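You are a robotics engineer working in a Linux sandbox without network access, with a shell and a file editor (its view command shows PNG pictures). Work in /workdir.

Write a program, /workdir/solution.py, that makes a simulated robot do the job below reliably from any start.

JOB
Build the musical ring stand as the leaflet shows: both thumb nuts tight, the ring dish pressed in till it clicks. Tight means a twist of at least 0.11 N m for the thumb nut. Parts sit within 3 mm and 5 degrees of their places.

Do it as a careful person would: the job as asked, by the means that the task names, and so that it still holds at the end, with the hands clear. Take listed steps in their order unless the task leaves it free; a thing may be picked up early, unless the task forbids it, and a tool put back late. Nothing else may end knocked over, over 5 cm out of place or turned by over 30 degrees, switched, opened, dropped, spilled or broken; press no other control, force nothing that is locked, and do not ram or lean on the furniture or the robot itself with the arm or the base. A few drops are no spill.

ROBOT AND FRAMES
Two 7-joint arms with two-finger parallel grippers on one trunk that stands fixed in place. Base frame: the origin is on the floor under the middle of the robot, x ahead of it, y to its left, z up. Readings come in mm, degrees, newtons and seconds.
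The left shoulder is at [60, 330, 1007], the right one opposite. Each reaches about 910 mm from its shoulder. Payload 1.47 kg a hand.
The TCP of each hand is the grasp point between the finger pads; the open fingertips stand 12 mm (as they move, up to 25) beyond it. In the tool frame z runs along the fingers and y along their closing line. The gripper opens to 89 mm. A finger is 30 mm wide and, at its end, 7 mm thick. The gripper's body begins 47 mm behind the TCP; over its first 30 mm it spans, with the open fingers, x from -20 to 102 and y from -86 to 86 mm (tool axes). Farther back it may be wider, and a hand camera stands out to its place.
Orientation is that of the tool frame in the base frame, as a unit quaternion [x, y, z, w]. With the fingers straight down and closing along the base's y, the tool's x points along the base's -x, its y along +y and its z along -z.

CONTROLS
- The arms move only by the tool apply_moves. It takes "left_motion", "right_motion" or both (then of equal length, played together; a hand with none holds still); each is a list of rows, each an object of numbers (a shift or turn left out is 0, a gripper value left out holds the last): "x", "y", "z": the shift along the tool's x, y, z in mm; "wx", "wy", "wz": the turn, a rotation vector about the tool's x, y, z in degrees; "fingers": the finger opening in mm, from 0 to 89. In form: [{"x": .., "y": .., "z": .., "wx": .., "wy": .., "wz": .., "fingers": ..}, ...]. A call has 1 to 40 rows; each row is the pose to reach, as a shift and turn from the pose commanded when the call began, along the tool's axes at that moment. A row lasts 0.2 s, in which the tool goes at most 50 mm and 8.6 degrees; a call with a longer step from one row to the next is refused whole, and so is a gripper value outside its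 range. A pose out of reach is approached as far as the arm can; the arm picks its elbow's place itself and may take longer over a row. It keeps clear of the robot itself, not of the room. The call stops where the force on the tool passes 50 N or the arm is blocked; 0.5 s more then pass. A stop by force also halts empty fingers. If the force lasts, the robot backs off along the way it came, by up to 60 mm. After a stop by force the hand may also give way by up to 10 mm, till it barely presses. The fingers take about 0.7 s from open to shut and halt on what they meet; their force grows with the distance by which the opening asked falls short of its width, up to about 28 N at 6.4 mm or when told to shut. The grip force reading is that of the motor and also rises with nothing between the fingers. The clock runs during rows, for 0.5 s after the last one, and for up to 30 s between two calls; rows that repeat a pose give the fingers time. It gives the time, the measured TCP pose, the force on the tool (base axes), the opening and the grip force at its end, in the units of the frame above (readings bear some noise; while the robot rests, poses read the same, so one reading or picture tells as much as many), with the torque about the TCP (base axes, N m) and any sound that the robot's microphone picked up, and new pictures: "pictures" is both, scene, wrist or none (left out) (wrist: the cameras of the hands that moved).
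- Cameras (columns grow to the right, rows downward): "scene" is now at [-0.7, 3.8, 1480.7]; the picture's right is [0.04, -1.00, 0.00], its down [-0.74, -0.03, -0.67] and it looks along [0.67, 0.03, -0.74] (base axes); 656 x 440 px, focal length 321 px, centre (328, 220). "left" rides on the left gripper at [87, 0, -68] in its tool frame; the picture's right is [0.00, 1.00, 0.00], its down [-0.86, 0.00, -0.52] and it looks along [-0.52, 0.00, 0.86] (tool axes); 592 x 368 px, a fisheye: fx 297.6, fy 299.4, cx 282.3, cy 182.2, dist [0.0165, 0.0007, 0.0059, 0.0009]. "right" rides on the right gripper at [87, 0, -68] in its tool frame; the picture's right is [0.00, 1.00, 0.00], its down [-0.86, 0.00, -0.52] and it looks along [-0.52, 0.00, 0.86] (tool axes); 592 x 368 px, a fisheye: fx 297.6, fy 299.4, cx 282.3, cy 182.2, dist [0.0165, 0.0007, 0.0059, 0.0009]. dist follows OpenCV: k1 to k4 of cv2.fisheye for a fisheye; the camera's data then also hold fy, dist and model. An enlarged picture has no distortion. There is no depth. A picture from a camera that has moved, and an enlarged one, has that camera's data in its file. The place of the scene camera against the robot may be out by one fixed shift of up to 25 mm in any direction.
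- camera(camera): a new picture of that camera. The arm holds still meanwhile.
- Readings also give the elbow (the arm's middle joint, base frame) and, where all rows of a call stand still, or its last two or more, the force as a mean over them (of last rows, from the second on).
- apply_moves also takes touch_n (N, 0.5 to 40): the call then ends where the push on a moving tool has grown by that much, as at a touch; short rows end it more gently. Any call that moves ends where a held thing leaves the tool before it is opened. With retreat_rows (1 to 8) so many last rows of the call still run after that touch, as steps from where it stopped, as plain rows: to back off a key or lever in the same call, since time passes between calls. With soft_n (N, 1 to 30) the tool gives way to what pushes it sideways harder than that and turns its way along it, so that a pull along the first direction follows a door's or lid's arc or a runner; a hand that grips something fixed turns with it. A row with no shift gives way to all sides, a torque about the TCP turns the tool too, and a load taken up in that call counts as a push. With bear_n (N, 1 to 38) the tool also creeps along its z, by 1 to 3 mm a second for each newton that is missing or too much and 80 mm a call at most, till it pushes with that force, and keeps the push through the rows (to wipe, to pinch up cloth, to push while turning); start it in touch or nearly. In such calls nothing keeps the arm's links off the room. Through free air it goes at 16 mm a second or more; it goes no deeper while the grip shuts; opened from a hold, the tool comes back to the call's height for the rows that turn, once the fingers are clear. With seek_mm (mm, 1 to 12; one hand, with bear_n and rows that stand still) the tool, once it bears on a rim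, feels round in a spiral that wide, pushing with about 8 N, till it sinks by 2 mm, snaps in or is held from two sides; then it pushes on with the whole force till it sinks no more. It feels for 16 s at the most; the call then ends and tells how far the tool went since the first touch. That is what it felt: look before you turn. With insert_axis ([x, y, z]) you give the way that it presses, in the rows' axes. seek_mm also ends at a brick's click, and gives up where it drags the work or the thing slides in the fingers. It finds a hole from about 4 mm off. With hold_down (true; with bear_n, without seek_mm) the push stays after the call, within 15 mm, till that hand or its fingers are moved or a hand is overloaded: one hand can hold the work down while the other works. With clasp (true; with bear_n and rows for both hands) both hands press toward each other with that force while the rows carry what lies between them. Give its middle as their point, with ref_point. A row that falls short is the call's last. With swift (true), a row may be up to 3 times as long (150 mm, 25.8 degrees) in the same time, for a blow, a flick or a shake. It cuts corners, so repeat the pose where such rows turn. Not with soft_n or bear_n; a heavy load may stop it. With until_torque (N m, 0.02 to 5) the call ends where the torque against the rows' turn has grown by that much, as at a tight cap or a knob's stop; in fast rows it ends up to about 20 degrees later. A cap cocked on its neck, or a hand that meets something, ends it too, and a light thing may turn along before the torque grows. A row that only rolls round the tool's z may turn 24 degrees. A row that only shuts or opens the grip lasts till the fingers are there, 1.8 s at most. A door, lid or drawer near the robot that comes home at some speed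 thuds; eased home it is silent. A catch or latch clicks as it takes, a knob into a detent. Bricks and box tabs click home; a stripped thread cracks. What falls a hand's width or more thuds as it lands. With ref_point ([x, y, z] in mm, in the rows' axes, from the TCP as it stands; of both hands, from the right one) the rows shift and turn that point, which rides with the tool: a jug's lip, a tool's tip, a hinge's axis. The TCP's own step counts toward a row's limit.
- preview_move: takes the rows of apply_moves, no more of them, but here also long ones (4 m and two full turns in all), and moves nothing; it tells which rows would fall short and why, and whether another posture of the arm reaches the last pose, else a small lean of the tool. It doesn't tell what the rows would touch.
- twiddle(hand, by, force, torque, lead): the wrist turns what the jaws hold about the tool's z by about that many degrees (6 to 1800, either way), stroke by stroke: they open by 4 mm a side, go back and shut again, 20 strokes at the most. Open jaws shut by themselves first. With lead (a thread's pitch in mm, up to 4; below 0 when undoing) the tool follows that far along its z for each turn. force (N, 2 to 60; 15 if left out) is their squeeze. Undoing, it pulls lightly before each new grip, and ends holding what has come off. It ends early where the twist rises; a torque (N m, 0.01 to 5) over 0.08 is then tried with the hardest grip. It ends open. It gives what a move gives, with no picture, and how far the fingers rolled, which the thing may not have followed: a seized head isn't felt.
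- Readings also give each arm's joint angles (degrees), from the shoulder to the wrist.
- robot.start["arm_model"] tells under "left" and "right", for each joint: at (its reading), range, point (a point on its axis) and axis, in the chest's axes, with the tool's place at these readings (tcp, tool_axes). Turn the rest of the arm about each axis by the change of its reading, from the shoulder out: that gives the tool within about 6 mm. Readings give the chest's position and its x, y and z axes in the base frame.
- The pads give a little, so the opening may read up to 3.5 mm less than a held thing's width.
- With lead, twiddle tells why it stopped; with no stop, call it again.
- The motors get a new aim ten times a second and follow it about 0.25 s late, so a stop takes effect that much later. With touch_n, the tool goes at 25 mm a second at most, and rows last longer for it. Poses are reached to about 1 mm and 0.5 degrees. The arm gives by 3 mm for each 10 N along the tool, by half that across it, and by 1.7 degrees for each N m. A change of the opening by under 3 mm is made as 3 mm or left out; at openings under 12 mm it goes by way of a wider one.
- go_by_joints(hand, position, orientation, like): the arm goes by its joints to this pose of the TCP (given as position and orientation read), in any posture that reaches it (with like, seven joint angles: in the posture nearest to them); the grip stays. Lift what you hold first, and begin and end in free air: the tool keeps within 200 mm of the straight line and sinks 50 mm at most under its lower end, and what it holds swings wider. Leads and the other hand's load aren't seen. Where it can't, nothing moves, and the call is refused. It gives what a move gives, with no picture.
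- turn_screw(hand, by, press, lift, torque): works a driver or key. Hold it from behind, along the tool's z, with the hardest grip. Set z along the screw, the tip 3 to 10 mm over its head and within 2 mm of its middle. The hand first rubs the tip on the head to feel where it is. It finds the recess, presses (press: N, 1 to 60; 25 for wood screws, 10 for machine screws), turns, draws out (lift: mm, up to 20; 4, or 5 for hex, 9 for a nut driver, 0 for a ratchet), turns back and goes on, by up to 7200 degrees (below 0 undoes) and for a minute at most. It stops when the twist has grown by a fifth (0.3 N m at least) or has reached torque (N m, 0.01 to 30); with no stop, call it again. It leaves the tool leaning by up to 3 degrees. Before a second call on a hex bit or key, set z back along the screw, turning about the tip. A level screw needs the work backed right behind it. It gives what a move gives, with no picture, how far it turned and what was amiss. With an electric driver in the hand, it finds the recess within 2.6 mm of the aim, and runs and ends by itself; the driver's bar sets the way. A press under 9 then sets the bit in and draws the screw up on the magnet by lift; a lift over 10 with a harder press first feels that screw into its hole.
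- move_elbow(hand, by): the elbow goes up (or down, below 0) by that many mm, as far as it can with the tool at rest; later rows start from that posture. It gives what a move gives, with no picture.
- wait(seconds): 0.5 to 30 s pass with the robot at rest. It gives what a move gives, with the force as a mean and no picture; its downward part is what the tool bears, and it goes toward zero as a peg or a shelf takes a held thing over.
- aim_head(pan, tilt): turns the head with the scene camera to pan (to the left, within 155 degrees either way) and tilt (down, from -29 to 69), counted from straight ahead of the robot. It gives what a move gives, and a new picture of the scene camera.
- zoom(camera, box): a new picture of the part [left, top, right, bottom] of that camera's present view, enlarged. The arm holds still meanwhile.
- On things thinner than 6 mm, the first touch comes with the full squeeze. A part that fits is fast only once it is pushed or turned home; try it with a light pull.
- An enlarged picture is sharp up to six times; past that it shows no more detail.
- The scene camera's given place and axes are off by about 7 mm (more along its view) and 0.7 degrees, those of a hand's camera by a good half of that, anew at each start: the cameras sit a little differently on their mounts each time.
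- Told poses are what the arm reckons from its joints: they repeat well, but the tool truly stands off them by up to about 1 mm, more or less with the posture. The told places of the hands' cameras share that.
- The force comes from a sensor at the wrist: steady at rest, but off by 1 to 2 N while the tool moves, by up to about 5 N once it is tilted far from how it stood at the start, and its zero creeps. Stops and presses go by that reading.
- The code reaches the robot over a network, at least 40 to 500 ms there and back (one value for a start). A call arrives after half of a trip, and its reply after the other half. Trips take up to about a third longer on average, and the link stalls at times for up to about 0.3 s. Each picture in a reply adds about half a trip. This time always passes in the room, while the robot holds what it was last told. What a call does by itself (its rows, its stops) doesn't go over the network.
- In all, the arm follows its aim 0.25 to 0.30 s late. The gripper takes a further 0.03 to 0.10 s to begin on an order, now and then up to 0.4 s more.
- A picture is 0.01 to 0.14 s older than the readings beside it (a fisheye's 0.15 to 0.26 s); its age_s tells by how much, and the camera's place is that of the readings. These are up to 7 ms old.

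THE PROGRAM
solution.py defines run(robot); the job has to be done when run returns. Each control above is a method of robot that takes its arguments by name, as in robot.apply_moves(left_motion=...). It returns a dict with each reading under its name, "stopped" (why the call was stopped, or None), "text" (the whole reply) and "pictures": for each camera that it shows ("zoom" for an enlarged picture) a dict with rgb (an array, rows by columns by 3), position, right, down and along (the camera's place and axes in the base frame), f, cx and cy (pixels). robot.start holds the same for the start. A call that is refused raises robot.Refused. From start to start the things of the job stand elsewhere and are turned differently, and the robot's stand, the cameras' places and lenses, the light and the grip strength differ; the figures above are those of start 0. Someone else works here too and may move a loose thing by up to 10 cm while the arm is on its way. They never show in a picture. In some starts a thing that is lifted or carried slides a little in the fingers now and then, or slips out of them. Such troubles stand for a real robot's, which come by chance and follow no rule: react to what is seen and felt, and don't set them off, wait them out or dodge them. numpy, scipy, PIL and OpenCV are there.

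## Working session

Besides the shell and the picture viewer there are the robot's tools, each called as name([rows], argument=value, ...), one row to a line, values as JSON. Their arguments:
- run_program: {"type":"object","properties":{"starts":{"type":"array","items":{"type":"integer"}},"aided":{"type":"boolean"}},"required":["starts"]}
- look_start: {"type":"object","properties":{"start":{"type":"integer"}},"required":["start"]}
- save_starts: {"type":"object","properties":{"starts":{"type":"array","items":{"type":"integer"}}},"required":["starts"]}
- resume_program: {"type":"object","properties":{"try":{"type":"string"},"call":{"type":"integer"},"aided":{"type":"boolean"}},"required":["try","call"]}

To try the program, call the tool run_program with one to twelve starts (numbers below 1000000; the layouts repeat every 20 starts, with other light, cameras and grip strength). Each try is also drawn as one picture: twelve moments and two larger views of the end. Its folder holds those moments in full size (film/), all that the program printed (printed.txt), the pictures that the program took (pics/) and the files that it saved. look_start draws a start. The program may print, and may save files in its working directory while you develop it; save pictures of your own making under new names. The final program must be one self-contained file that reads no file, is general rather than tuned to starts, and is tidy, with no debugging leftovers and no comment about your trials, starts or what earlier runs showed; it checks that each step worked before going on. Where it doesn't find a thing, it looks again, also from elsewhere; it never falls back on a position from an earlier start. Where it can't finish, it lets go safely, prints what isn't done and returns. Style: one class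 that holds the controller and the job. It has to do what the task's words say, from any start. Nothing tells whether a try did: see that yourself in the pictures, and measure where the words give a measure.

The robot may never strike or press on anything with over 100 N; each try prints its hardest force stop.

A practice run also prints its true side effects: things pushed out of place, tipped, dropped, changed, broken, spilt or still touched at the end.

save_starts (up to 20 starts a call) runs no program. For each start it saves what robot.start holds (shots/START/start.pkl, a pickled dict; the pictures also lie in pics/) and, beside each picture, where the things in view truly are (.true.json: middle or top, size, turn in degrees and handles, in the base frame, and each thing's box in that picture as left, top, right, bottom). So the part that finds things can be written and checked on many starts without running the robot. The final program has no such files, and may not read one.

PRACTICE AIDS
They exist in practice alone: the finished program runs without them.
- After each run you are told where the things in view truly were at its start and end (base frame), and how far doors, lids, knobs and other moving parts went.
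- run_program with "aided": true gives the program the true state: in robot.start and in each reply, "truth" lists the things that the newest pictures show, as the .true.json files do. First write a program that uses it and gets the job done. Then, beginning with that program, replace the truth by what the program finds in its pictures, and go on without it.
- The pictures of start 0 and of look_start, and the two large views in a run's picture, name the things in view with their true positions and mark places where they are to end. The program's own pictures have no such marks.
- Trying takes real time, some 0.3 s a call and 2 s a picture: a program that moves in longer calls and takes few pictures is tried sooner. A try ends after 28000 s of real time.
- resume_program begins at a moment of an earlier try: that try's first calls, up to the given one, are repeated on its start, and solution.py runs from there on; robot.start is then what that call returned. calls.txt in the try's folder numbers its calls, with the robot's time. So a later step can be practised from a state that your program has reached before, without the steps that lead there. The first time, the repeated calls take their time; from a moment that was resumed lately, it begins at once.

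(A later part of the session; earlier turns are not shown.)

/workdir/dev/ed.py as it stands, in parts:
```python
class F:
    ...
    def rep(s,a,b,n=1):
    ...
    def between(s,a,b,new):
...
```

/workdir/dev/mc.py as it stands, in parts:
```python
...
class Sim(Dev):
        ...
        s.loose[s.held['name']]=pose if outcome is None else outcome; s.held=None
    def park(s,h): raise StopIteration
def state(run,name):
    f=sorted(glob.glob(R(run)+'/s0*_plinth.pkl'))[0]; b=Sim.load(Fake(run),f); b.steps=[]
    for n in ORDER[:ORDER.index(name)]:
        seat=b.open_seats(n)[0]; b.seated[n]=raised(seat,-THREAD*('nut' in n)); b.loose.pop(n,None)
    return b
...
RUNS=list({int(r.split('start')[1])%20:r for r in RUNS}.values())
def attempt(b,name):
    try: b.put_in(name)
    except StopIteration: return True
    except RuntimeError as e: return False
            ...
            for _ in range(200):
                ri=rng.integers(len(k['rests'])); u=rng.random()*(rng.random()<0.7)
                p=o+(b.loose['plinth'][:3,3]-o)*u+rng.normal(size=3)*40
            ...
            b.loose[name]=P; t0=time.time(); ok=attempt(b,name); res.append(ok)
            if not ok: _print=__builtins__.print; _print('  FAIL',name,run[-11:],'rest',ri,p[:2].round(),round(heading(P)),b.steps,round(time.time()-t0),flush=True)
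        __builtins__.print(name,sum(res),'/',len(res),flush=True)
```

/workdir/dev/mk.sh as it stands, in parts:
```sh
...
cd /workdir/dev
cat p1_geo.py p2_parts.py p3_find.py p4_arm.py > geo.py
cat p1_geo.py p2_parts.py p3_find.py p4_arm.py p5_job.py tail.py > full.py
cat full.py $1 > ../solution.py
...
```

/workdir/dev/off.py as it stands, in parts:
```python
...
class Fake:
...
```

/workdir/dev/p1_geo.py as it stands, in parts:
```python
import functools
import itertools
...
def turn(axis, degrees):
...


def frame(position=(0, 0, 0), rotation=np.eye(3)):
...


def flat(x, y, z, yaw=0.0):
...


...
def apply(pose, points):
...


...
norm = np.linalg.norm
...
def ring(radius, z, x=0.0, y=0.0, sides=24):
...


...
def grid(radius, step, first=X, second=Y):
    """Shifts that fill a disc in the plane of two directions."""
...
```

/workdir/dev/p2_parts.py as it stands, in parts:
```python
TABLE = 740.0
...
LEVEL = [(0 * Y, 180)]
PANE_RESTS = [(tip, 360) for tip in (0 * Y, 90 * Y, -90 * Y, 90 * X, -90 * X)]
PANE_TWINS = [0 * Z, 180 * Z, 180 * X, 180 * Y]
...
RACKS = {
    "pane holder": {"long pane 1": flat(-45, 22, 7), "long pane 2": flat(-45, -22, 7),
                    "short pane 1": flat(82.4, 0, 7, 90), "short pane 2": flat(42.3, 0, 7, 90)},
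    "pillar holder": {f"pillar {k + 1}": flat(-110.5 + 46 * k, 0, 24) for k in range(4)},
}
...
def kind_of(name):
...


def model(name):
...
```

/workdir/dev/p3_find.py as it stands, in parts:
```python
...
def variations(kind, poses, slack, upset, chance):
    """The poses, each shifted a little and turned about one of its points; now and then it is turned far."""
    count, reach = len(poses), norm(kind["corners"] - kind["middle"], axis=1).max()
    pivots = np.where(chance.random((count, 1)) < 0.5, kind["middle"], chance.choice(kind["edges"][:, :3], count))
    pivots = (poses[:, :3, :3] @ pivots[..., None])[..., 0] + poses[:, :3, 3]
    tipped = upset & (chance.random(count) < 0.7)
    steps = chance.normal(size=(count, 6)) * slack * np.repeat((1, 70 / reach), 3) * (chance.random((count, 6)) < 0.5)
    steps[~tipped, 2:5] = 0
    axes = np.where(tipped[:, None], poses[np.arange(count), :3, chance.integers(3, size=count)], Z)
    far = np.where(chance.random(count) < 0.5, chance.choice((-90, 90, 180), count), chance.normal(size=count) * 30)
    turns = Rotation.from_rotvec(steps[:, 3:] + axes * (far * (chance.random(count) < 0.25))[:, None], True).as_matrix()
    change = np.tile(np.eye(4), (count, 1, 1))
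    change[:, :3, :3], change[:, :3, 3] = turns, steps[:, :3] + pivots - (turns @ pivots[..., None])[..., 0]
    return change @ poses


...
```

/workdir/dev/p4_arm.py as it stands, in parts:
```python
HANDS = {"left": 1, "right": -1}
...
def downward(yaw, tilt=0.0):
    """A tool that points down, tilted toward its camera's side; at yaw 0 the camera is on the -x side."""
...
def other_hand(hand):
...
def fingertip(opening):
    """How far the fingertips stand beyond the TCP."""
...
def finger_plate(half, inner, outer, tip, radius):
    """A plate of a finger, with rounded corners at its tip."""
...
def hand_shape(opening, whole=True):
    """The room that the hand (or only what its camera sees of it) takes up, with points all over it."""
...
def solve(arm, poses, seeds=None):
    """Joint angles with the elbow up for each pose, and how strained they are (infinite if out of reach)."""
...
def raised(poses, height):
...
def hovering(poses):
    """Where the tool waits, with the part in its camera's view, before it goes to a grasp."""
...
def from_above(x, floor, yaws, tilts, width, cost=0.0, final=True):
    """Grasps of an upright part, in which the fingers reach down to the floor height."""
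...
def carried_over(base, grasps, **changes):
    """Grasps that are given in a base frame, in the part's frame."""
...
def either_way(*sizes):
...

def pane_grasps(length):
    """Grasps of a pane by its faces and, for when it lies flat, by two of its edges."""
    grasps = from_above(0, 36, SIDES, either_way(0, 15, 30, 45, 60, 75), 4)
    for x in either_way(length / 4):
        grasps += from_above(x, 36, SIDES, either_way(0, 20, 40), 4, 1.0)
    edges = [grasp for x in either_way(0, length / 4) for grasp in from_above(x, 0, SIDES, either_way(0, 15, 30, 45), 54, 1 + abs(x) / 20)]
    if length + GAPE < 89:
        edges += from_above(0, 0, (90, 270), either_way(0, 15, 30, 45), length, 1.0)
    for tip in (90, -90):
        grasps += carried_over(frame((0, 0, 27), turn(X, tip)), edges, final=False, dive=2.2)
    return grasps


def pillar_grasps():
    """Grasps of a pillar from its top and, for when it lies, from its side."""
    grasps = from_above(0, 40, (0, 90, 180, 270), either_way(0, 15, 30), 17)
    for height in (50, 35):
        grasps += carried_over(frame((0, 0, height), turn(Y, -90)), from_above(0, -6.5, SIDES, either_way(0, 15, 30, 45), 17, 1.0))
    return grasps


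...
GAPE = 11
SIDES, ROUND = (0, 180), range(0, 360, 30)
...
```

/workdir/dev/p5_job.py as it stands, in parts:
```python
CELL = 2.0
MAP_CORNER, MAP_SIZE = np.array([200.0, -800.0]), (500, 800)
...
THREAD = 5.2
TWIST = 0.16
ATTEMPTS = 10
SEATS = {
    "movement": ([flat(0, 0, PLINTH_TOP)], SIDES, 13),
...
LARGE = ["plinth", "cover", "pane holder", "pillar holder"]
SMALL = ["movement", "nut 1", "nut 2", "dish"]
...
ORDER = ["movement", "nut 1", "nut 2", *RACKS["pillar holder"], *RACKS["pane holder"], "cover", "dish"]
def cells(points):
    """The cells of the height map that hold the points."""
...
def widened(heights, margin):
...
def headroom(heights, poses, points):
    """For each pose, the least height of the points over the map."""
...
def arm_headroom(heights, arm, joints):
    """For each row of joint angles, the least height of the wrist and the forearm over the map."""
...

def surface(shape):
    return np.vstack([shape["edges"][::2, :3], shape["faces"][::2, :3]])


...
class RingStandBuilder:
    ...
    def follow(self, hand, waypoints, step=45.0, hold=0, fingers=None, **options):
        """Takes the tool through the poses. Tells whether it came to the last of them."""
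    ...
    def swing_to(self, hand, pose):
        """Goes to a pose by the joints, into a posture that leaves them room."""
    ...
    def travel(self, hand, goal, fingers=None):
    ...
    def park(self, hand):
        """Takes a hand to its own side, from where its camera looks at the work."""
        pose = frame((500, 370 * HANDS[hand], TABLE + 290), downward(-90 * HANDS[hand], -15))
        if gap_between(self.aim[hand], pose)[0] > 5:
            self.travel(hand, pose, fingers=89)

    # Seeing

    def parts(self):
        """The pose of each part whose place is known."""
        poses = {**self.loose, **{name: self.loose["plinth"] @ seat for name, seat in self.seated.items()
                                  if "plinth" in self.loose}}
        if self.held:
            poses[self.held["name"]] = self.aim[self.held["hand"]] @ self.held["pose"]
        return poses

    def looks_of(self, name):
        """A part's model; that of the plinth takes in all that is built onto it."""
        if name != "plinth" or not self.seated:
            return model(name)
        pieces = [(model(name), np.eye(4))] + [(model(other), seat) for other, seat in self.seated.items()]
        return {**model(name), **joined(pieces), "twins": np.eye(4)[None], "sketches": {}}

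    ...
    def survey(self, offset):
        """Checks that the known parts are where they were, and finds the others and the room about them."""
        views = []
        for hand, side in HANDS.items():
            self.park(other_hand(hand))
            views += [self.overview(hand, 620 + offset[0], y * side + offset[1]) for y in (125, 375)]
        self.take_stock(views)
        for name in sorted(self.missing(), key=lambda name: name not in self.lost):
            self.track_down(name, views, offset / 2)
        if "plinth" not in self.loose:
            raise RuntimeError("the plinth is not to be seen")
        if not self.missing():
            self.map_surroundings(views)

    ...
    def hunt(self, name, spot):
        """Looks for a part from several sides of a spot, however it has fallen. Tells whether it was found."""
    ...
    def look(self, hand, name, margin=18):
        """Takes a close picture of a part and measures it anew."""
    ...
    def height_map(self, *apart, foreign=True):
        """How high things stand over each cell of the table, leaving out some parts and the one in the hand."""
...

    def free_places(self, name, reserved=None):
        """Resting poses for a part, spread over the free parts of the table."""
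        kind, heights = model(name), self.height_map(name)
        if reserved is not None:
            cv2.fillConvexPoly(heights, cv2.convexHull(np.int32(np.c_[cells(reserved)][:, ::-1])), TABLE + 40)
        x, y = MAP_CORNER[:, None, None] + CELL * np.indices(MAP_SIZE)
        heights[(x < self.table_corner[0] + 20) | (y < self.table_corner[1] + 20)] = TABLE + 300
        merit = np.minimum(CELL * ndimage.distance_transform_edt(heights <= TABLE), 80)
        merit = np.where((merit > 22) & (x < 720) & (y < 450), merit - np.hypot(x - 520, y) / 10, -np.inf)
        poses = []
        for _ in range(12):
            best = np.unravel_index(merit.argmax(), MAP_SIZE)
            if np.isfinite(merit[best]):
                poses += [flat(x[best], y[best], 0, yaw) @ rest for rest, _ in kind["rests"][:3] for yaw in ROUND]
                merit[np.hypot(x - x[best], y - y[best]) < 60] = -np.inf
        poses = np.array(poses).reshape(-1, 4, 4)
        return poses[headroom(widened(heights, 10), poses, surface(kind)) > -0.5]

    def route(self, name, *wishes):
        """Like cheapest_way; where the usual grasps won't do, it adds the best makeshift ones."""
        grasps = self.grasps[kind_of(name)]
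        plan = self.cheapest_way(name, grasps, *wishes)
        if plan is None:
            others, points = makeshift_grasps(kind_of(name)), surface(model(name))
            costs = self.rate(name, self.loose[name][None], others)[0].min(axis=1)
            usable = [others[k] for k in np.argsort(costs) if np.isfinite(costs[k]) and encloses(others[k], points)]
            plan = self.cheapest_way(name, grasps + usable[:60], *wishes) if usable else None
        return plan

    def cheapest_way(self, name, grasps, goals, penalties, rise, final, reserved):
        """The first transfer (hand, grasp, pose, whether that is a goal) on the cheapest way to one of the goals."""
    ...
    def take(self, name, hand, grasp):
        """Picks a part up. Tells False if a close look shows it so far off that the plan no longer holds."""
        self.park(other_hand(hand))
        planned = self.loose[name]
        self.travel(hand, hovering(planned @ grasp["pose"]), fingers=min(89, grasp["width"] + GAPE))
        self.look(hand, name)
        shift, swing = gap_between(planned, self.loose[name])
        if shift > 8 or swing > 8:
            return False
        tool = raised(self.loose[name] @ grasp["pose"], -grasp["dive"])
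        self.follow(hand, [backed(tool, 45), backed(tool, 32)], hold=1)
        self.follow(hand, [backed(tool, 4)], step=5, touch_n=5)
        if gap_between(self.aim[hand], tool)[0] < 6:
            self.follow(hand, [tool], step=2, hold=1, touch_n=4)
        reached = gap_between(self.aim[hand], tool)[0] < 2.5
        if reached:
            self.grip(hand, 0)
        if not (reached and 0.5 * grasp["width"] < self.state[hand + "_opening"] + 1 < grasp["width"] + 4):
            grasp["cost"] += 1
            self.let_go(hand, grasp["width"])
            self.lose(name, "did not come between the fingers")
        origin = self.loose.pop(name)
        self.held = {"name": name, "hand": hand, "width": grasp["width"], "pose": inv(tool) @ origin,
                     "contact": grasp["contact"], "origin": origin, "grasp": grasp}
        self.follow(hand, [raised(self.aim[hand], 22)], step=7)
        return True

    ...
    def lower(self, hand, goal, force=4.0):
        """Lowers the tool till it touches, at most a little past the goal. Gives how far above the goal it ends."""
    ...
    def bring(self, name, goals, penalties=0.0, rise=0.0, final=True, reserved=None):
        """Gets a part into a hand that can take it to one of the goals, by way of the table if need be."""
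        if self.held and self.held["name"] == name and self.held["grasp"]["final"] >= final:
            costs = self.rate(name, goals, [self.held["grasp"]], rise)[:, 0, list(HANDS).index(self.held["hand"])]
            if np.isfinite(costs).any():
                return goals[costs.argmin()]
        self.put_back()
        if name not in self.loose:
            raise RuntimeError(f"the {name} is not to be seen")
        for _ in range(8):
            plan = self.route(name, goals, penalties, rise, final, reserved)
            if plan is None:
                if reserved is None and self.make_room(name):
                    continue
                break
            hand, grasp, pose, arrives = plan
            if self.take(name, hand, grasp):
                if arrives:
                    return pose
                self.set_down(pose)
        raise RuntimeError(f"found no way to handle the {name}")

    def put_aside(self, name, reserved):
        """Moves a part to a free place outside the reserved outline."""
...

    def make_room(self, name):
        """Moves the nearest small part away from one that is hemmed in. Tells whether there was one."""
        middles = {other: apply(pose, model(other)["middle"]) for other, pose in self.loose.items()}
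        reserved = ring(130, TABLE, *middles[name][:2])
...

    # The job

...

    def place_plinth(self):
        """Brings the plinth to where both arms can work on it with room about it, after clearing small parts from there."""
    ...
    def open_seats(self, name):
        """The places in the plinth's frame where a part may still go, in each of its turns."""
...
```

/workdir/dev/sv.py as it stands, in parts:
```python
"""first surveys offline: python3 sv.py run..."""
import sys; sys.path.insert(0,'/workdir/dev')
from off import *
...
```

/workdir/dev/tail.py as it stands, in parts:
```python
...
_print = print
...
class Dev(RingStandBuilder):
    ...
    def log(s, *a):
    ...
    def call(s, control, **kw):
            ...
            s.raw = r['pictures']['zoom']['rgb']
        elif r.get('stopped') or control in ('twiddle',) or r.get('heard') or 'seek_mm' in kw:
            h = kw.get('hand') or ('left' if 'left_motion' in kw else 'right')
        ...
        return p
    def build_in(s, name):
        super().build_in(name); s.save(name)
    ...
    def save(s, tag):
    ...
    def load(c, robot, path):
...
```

View /tmp/m.png

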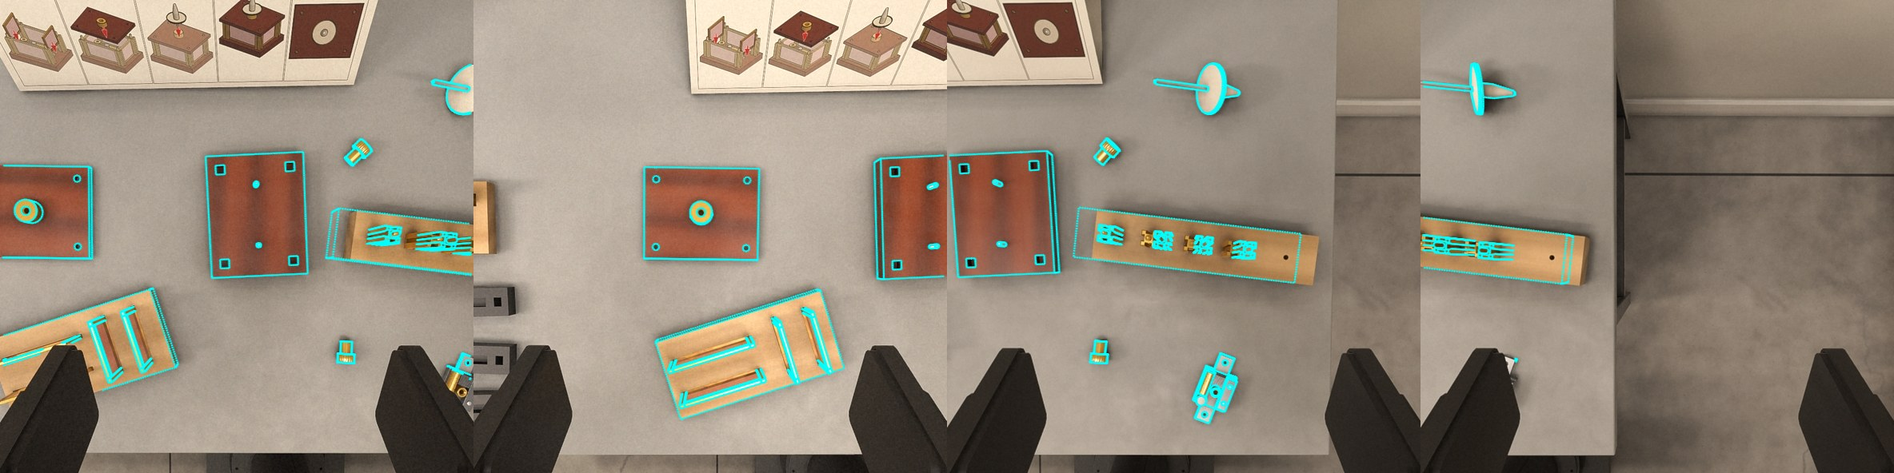

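```bash
cd /workdir/dev; export OPENBLAS_NUM_THREADS=1; mkdir -p bak7; cp p*.py tail.py bak7/; cat > /tmp/e1.py <<'E'
import sys; sys.path.insert(0,'/workdir/dev')
from ed import F
f=F('p3_find.py')
f.rep('''each shifted a little and turned about one of its points; now and then it is turned far."""''','''each shifted a little and turned about one of its points; now and then it is slid or turned far."""''')
f.rep("""    steps[~tipped, 2:5] = 0
    axes = np.where(tipped[:, None], poses[np.arange(count), :3, chance.integers(3, size=count)], Z)
""","""    own_axes = poses[np.arange(count), :3, chance.integers(3, size=count)]
    steps[:, :3] += own_axes * chance.normal(size=(count, 1)) * reach / 6 * (chance.random((count, 1)) < 0.2)
    steps[~tipped, 2:5] = 0
    axes = np.where(tipped[:, None], own_axes, Z)
""")
f.save()
f=F('p2_parts.py')
f.rep("for tip in (0 * Y, 90 * Y, -90 * Y, 90 * X, -90 * X)]","for tip in (90 * X, -90 * X, 0 * Y, 90 * Y, -90 * Y)]")
f.save()
f=F('p4_arm.py')
f.between("def pane_grasps","def pillar_grasps",'''def pane_grasps(length):
    """Grasps of a pane by its faces and, for when it lies flat, by two of its edges."""
    grasps = from_above(0, 36, SIDES, either_way(0, 15, 30, 45, 60, 75), 4)
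    for x in either_way(length / 10, length / 4):
        grasps += from_above(x, 36, SIDES, either_way(0, 20, 45, 60), 4, 1.0)
    tilts = either_way(0, 15, 30, 45)
    edges = [grasp for x in either_way(0, length / 4) for grasp in from_above(x, 0, SIDES, tilts, 54, 1 + abs(x) / 20)]
    if length + GAPE < 89:
        for y in either_way(0, 12):
            edges += carried_over(flat(0, y, 0), from_above(0, 0, (90, 270), tilts, length, 1 + abs(y) / 20))
    for tip in (90, -90):
        grasps += carried_over(frame((0, 0, 27), turn(X, tip)), edges, final=False, dive=2.2)
    return grasps


''')
f.save()
f=F('p5_job.py')
f.rep("TWIST = 0.16\n","TWIST = 0.16\nLEAN = 8.0\n")
f.rep("""            self.travel(hand, pose, fingers=89)

    # Seeing""","""            self.travel(hand, pose, fingers=89)
        if self.is_contorted(hand):
            with contextlib.suppress(self.robot.Refused):
                self.swing_to(hand, pose)

    def is_contorted(self, hand):
        \"\"\"Whether the upper arm has rolled so far that the joints may run into their limits.\"\"\"
        return abs(self.state[hand + "_joint angles"][2]) > 70

    def hover(self, hand, name, tool, opening):
        \"\"\"Brings a hand, alone over the work, to where it waits before going to a part, and measures that anew.\"\"\"
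        self.park(other_hand(hand))
        if self.is_contorted(hand):
            self.park(hand)
        self.travel(hand, hovering(tool), fingers=min(89, opening))
        self.look(hand, name)

    # Seeing""")
f.rep("""        self.park(other_hand(hand))
        planned = self.loose[name]
        self.travel(hand, hovering(planned @ grasp["pose"]), fingers=min(89, grasp["width"] + GAPE))
        self.look(hand, name)
""","""        planned = self.loose[name]
        self.hover(hand, name, planned @ grasp["pose"], grasp["width"] + GAPE)
""")
f.between("    def free_places","    def route",'''    def bounded(self, heights):
        """A height map in which all is taken that lies near the table's edges or out of easy reach."""
        x, y = MAP_CORNER[:, None, None] + CELL * np.indices(MAP_SIZE)
        inside = (x > self.table_corner[0] + 20) & (y > self.table_corner[1] + 20) & (x < 800) & (y < 500)
        return np.where(inside, heights, np.float32(TABLE + 300))

    def free_places(self, name, reserved=None):
        """Poses in which a part can be put down, spread over the free parts of the table."""
        kind, heights = model(name), self.bounded(self.height_map(name))
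        if reserved is not None:
            cv2.fillConvexPoly(heights, cv2.convexHull(np.int32(np.c_[cells(reserved)][:, ::-1])), TABLE + 40)
        x, y = MAP_CORNER[:, None, None] + CELL * np.indices(MAP_SIZE)
        merit = np.minimum(elbow_room(heights), 80)
        merit = np.where((merit > 22) & (x < 720) & (y < 450), merit - np.hypot(x - 520, y) / 10, -np.inf)
        poses = []
        for _ in range(12):
            best = np.unravel_index(merit.argmax(), MAP_SIZE)
            if np.isfinite(merit[best]):
                poses += [flat(x[best], y[best], 0, yaw) @ rest for rest, _ in kind["rests"][:2] for yaw in ROUND]
                merit[np.hypot(x - x[best], y - y[best]) < 60] = -np.inf
        poses = np.array(poses).reshape(-1, 4, 4)
        poses = poses[headroom(widened(heights, 10), poses, surface(kind)) > -0.5]
        return np.concatenate([poses, *(self.leaning_places(name, rack) for rack in RACKS if "pane" in name and rack in self.loose)])

    def leaning_places(self, name, rack):
        """Poses of a pane that stands on the table on one of its edges and leans on the side of a holder."""
        kind, (length, width, height) = model(name), model(rack)["corners"].max(axis=0)
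        foot = width + 2.5 + height * np.tan(np.radians(LEAN))
        poses = np.array([self.loose[rack] @ flat(0, 0, 0, side) @ frame((along, -foot, 0), turn(X, -LEAN)) @ flat(0, 0, -TABLE, yaw) @ rest
                          for side in SIDES for along in np.linspace(30 - length, length - 30, 6) for yaw in SIDES
                          for rest, _ in kind["rests"][2:]])
        steady = (poses[:, 2] @ np.r_[kind["middle"], 1]) - TABLE < 1.6 * height
        return poses[steady & (headroom(widened(self.bounded(self.height_map(name, rack)), 8), poses, surface(kind)) > -2)]

''')
f.rep("""def surface(shape):""",'''def elbow_room(heights):
    """How far each cell of the map is from the nearest thing on the table."""
    return CELL * ndimage.distance_transform_edt(heights <= TABLE)


def surface(shape):''')
f.rep("""        grasps = self.grasps[kind_of(name)]
        plan = self.cheapest_way(name, grasps, *wishes)
""","""        grasps = self.grasps[kind_of(name)]
        plan = self.cheapest_way(name, grasps, *wishes)
        if plan is None and "pane" in name:
            self.loose[name] = self.loose[name] @ model(name)["twins"][2]
            plan = self.cheapest_way(name, grasps, *wishes)
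""")
f.rep("""            plan = self.route(name, goals, penalties, rise, final, reserved)
            if plan is None:
                if reserved is None and self.make_room(name):
                    continue
                break
""","""            wishes = (goals, penalties, rise, final, reserved)
            plan = self.route(name, *wishes)
            if plan is None:
                if reserved is None and self.make_room(name, wishes) or name not in LARGE and self.drag(name):
                    continue
                break
""")
f.between("    def make_room","    # The job",'''    def make_room(self, name, wishes):
        """Deals with a neighbour that hems a part in: its like is used first, a small part is put aside."""
        middles = {other: apply(pose, model(other)["middle"]) for other, pose in self.loose.items()}
        reserved = ring(130, TABLE, *middles[name][:2])
        for distance, other in sorted((norm(middle - middles[name]), other) for other, middle in middles.items()):
            alike = kind_of(other) == kind_of(name) and other not in SMALL
            if not (0 < distance < 125 and (alike or other in SMALL)):
                continue
            pose = self.loose.pop(other)
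            is_in_the_way = self.route(name, *wishes) is not None
            self.loose[other] = pose
            if is_in_the_way and alike and self.route(other, *wishes):
                self.loose[name], self.loose[other] = self.loose[other], self.loose[name]
                return True
            if is_in_the_way and not alike and self.route(other, self.free_places(other, reserved), 0, 0, False, reserved):
                self.put_aside(other, reserved)
                return True
        return False

    def way_to_drag(self, name):
        """The hand, its pose with shut fingertips on a part, and the shift that leaves the part the most room."""
        heights, points = self.height_map(name), apply(self.loose[name], surface(model(name)))
        middle, shape = points.mean(axis=0), hand_shape(0)
        shifts = np.array([[frame(turn(Z, way) @ X * length) for length in range(0, 181, 10)] for way in range(0, 360, 15)])
        moves = shifts.reshape(-1, 4, 4)
        slides = headroom(-widened(-heights, 3), moves, points) > -4
        merit = np.minimum(elbow_room(self.bounded(heights))[cells(points + moves[:, None, :3, 3])].min(axis=1), 60)
        merit = (merit - np.abs(norm(moves[:, :3, 3], axis=1) - 30) / 8).reshape(shifts.shape[:2])
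        slides &= (points[:, :2].min(axis=0) + moves[:, :2, 3] > np.minimum(self.table_corner + 20, points[:, :2].min(axis=0) - 1)).all(axis=1)
        fine, coarse, options = widened(heights, 2), widened(heights, 7), []
        for aside, yaw, tilt in itertools.product(grid(15 * ("pane" in name), 15), ROUND, (0, 20)):
            under = points[norm((points - middle - aside)[:, :2], axis=1) < 10]
            tips = apply(frame(rotation=downward(yaw, tilt)), finger_plate(15.8, 0, 1, fingertip(0), 3.9))
            if len(under):
                tool = frame(np.r_[(middle + aside)[:2], under[:, 2].max()] - tips[tips[:, 2] < tips[:, 2].min() + 0.5].mean(axis=0), downward(yaw, tilt))
                free = slides & (headroom(fine, moves @ tool, shape["fine"][::2]) > 0.5) & (headroom(coarse, moves @ tool, shape["coarse"][::2]) > 8)
                scores = np.where(np.logical_and.accumulate(free.reshape(merit.shape), axis=1), merit, -np.inf)[:, 1:]
                options.append((scores.max() - norm(aside) / 3 - tilt / 4, tool, shifts[:, 1:].reshape(-1, 4, 4)[scores.argmax()]))
        best = (-np.inf,)
        for (score, tool, shift), hand in itertools.product(options, HANDS):
            if score > best[0]:
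                joints, strain = solve(self.arms[hand], np.array([tool, shift @ tool, hovering(tool)]))
                if arm_headroom(heights, self.arms[hand], joints).min() > 0:
                    best = max(best, (score - 10 * strain.max(), hand, tool, shift), key=lambda option: option[0])
        return best[1:]

    def drag(self, name):
        """Slides a part that can't be grasped into the open, with the fingertips on it. Tells whether there was a way."""
        planned, way = self.loose[name], self.way_to_drag(name)
        if not way:
            return False
        hand, tool, shift = way
        self.hover(hand, name, tool, 40)
        tool = frame(apply(self.loose[name], model(name)["middle"]) - apply(planned, model(name)["middle"])) @ tool
        self.follow(hand, [raised(tool, 30)], hold=2, fingers=0)
        if self.lower(hand, tool) < 8:
            self.follow(hand, [self.aim[hand]], hold=3, bear_n=7)
            self.follow(hand, [shift @ self.aim[hand]], step=4, hold=2, bear_n=7)
        self.aim[hand] = self.tool(hand)
        self.follow(hand, [raised(self.aim[hand], 50)], step=15)
        self.last_seen[name] = shift @ self.loose.pop(name)
        self.lost.add(name)
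        if not self.hunt(name, apply(self.last_seen[name], model(name)["middle"])):
            raise RuntimeError(f"the {name} is not to be seen")
        return True

''')
f.save()
f=F('p1_geo.py')
f.rep("import functools","import contextlib\nimport functools")
f.save()
f=F('tail.py')
f.rep("    def build_in(s, name):","""    def way_to_drag(s, name):
        t0 = time.process_time(); w = super().way_to_drag(name)
        s.log('drag', name, apply(s.loose[name], model(name)['middle']).round(), w and (w[0], w[1][:3, 3].round(), w[1][2, :3].round(2), w[2][:2, 3].round()), f'{time.process_time() - t0:.0f}s'); return w
    def build_in(s, name):""")
f.rep("or 'seek_mm' in kw:","or 'bear_n' in kw:")
f.save()
f=F('mc.py')
f.rep("    def park(s,h): raise StopIteration","""    def park(s,h): raise StopIteration
    def drag(s,name):
        w=s.way_to_drag(name)
        if w: s.loose[name]=w[2]@s.loose[name]; s.steps.append('drag%d'%norm(w[2][:2,3]))
        return bool(w)""")
f.between("def state(run","def attempt",'''def state(k,name):
    f=f'/workdir/dev/lay/{k}p.pkl'
    if not os.path.exists(f):
        b=Sim.load(Fake(''),f'/workdir/dev/lay/{k}.pkl'); b.steps=[]; b.place_plinth(); b.save('x'+str(k)); os.replace(glob.glob(f's*_x{k}.pkl')[0],f)
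    b=Sim.load(Fake(''),f); b.steps=[]
    for n in ORDER[:ORDER.index(name)]:
        seat=b.open_seats(n)[0]; b.seated[n]=raised(seat,-THREAD*('nut' in n)); b.loose.pop(n,None)
    return b
RUNS=sorted(f.split('/')[-1][:-4] for f in glob.glob('/workdir/dev/lay/*[0-9].pkl'))
''')
f.rep("ri=rng.integers(len(k['rests']))","ri=rng.integers(2 if 'pane' in name else len(k['rests']))")
f.rep("            if not ok: _print=__builtins__.print; _print('  FAIL',","            if not ok or 'pane' in name or 'drag' in str(b.steps): _print=__builtins__.print; _print('  FAIL'*(not ok),")
f.rep("b.steps,round","' '.join(b.steps),round")
f.save()
E
python3 /tmp/e1.py; sh mk.sh x1.py; cd /tmp/off; (python3 /workdir/dev/sv.py 030_start113 > /tmp/a.txt 2>&1; timeout 500 python3 /workdir/dev/mc.py 1 7 'long pane 1' >> /tmp/a.txt 2>&1) & timeout 540 python3 /workdir/dev/mc.py 2 7 'short pane 1' > /tmp/b.txt 2>&1; wait; cat /tmp/a.txt /tmp/b.txt | cut -c1-200 | tail -40
```

```text
030_start113 pli 1.23/0 cov 0.25/-1 pan 0.45/-1 pil 1.27/1 mov 0.51/-1 nut 1.28/1 nut 1.21/1 dis 0.89/2 ['cover', 'pane holder', 'movement', 'long pane 1', 'long pane 2', 'short pane 1', 'short pane 2
 long pane 1 17 rest 1 [621. 390.] 114 lonl lonr 7
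 long pane 1 2 rest 1 [640. 286.] -90 lonl lonl 5
  FAIL long pane 1 6 rest 1 [443.  64.] 85 drag30 drag30 drag30 drag30 drag30 drag30 drag30 drag30 103
 long pane 1 11 rest 0 [617. 275.] 53 lonl lonr 6
 long pane 1 17 rest 1 [618. 350.] -76 drag59 lonl lonr 37
 long pane 1 17 rest 0 [646. 371.] -48 lonl lonr 6
 long pane 1 6 rest 1 [554. 311.] 91 drag110 lonl lonr 20
long pane 1 6 / 7
 short pane 1 7 rest 0 [484. 152.] 68 shol shol shol 26
  FAIL short pane 1 7 rest 0 [499.   2.] 142  28
Traceback (most recent call last):
  File "/workdir/dev/mc.py", line 34, in <module>
    run=RUNS[rng.integers(len(RUNS))]; b=state(run,name); k=model(name); o=apply(b.loose[name],k['middle'])
                                                                                 ~~~~~~~^^^^^^
KeyError: 'short pane 1'
```

```bash
cd /workdir; ls dev; wc -l dev/p*.py; ls runs | tail -20
```

```text
bak6
bak7
cals.pkl
devv.py
e1.py
e2.py
e3.py
e4.py
e5.py
ed.py
full.py
geo.py
ht.py
hunts.py
ins.py
kin0.py
lay
lib0.py
mc.py
mk.sh
mont.py
off.py
p1_geo.py
p2_parts.py
p3_find.py
p4_arm.py
p5_job.py
s0027_precover.pkl
s0027_predish.pkl
sim.py
sv.py
tail.py
x1.py
x2.py
x3.py
   323 dev/p1_geo.py
   112 dev/p2_parts.py
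   229 dev/p3_find.py
   252 dev/p4_arm.py
   982 dev/p5_job.py
  1898 total
028_start2
028_start4
028_start7
028_start9
029_start100
029_start101
029_start102
029_start103
029_start104
029_start105
029_start106
029_start107
029_start108
029_start109
030_start110
030_start111
030_start112
030_start113
030_start114
030_start115
```

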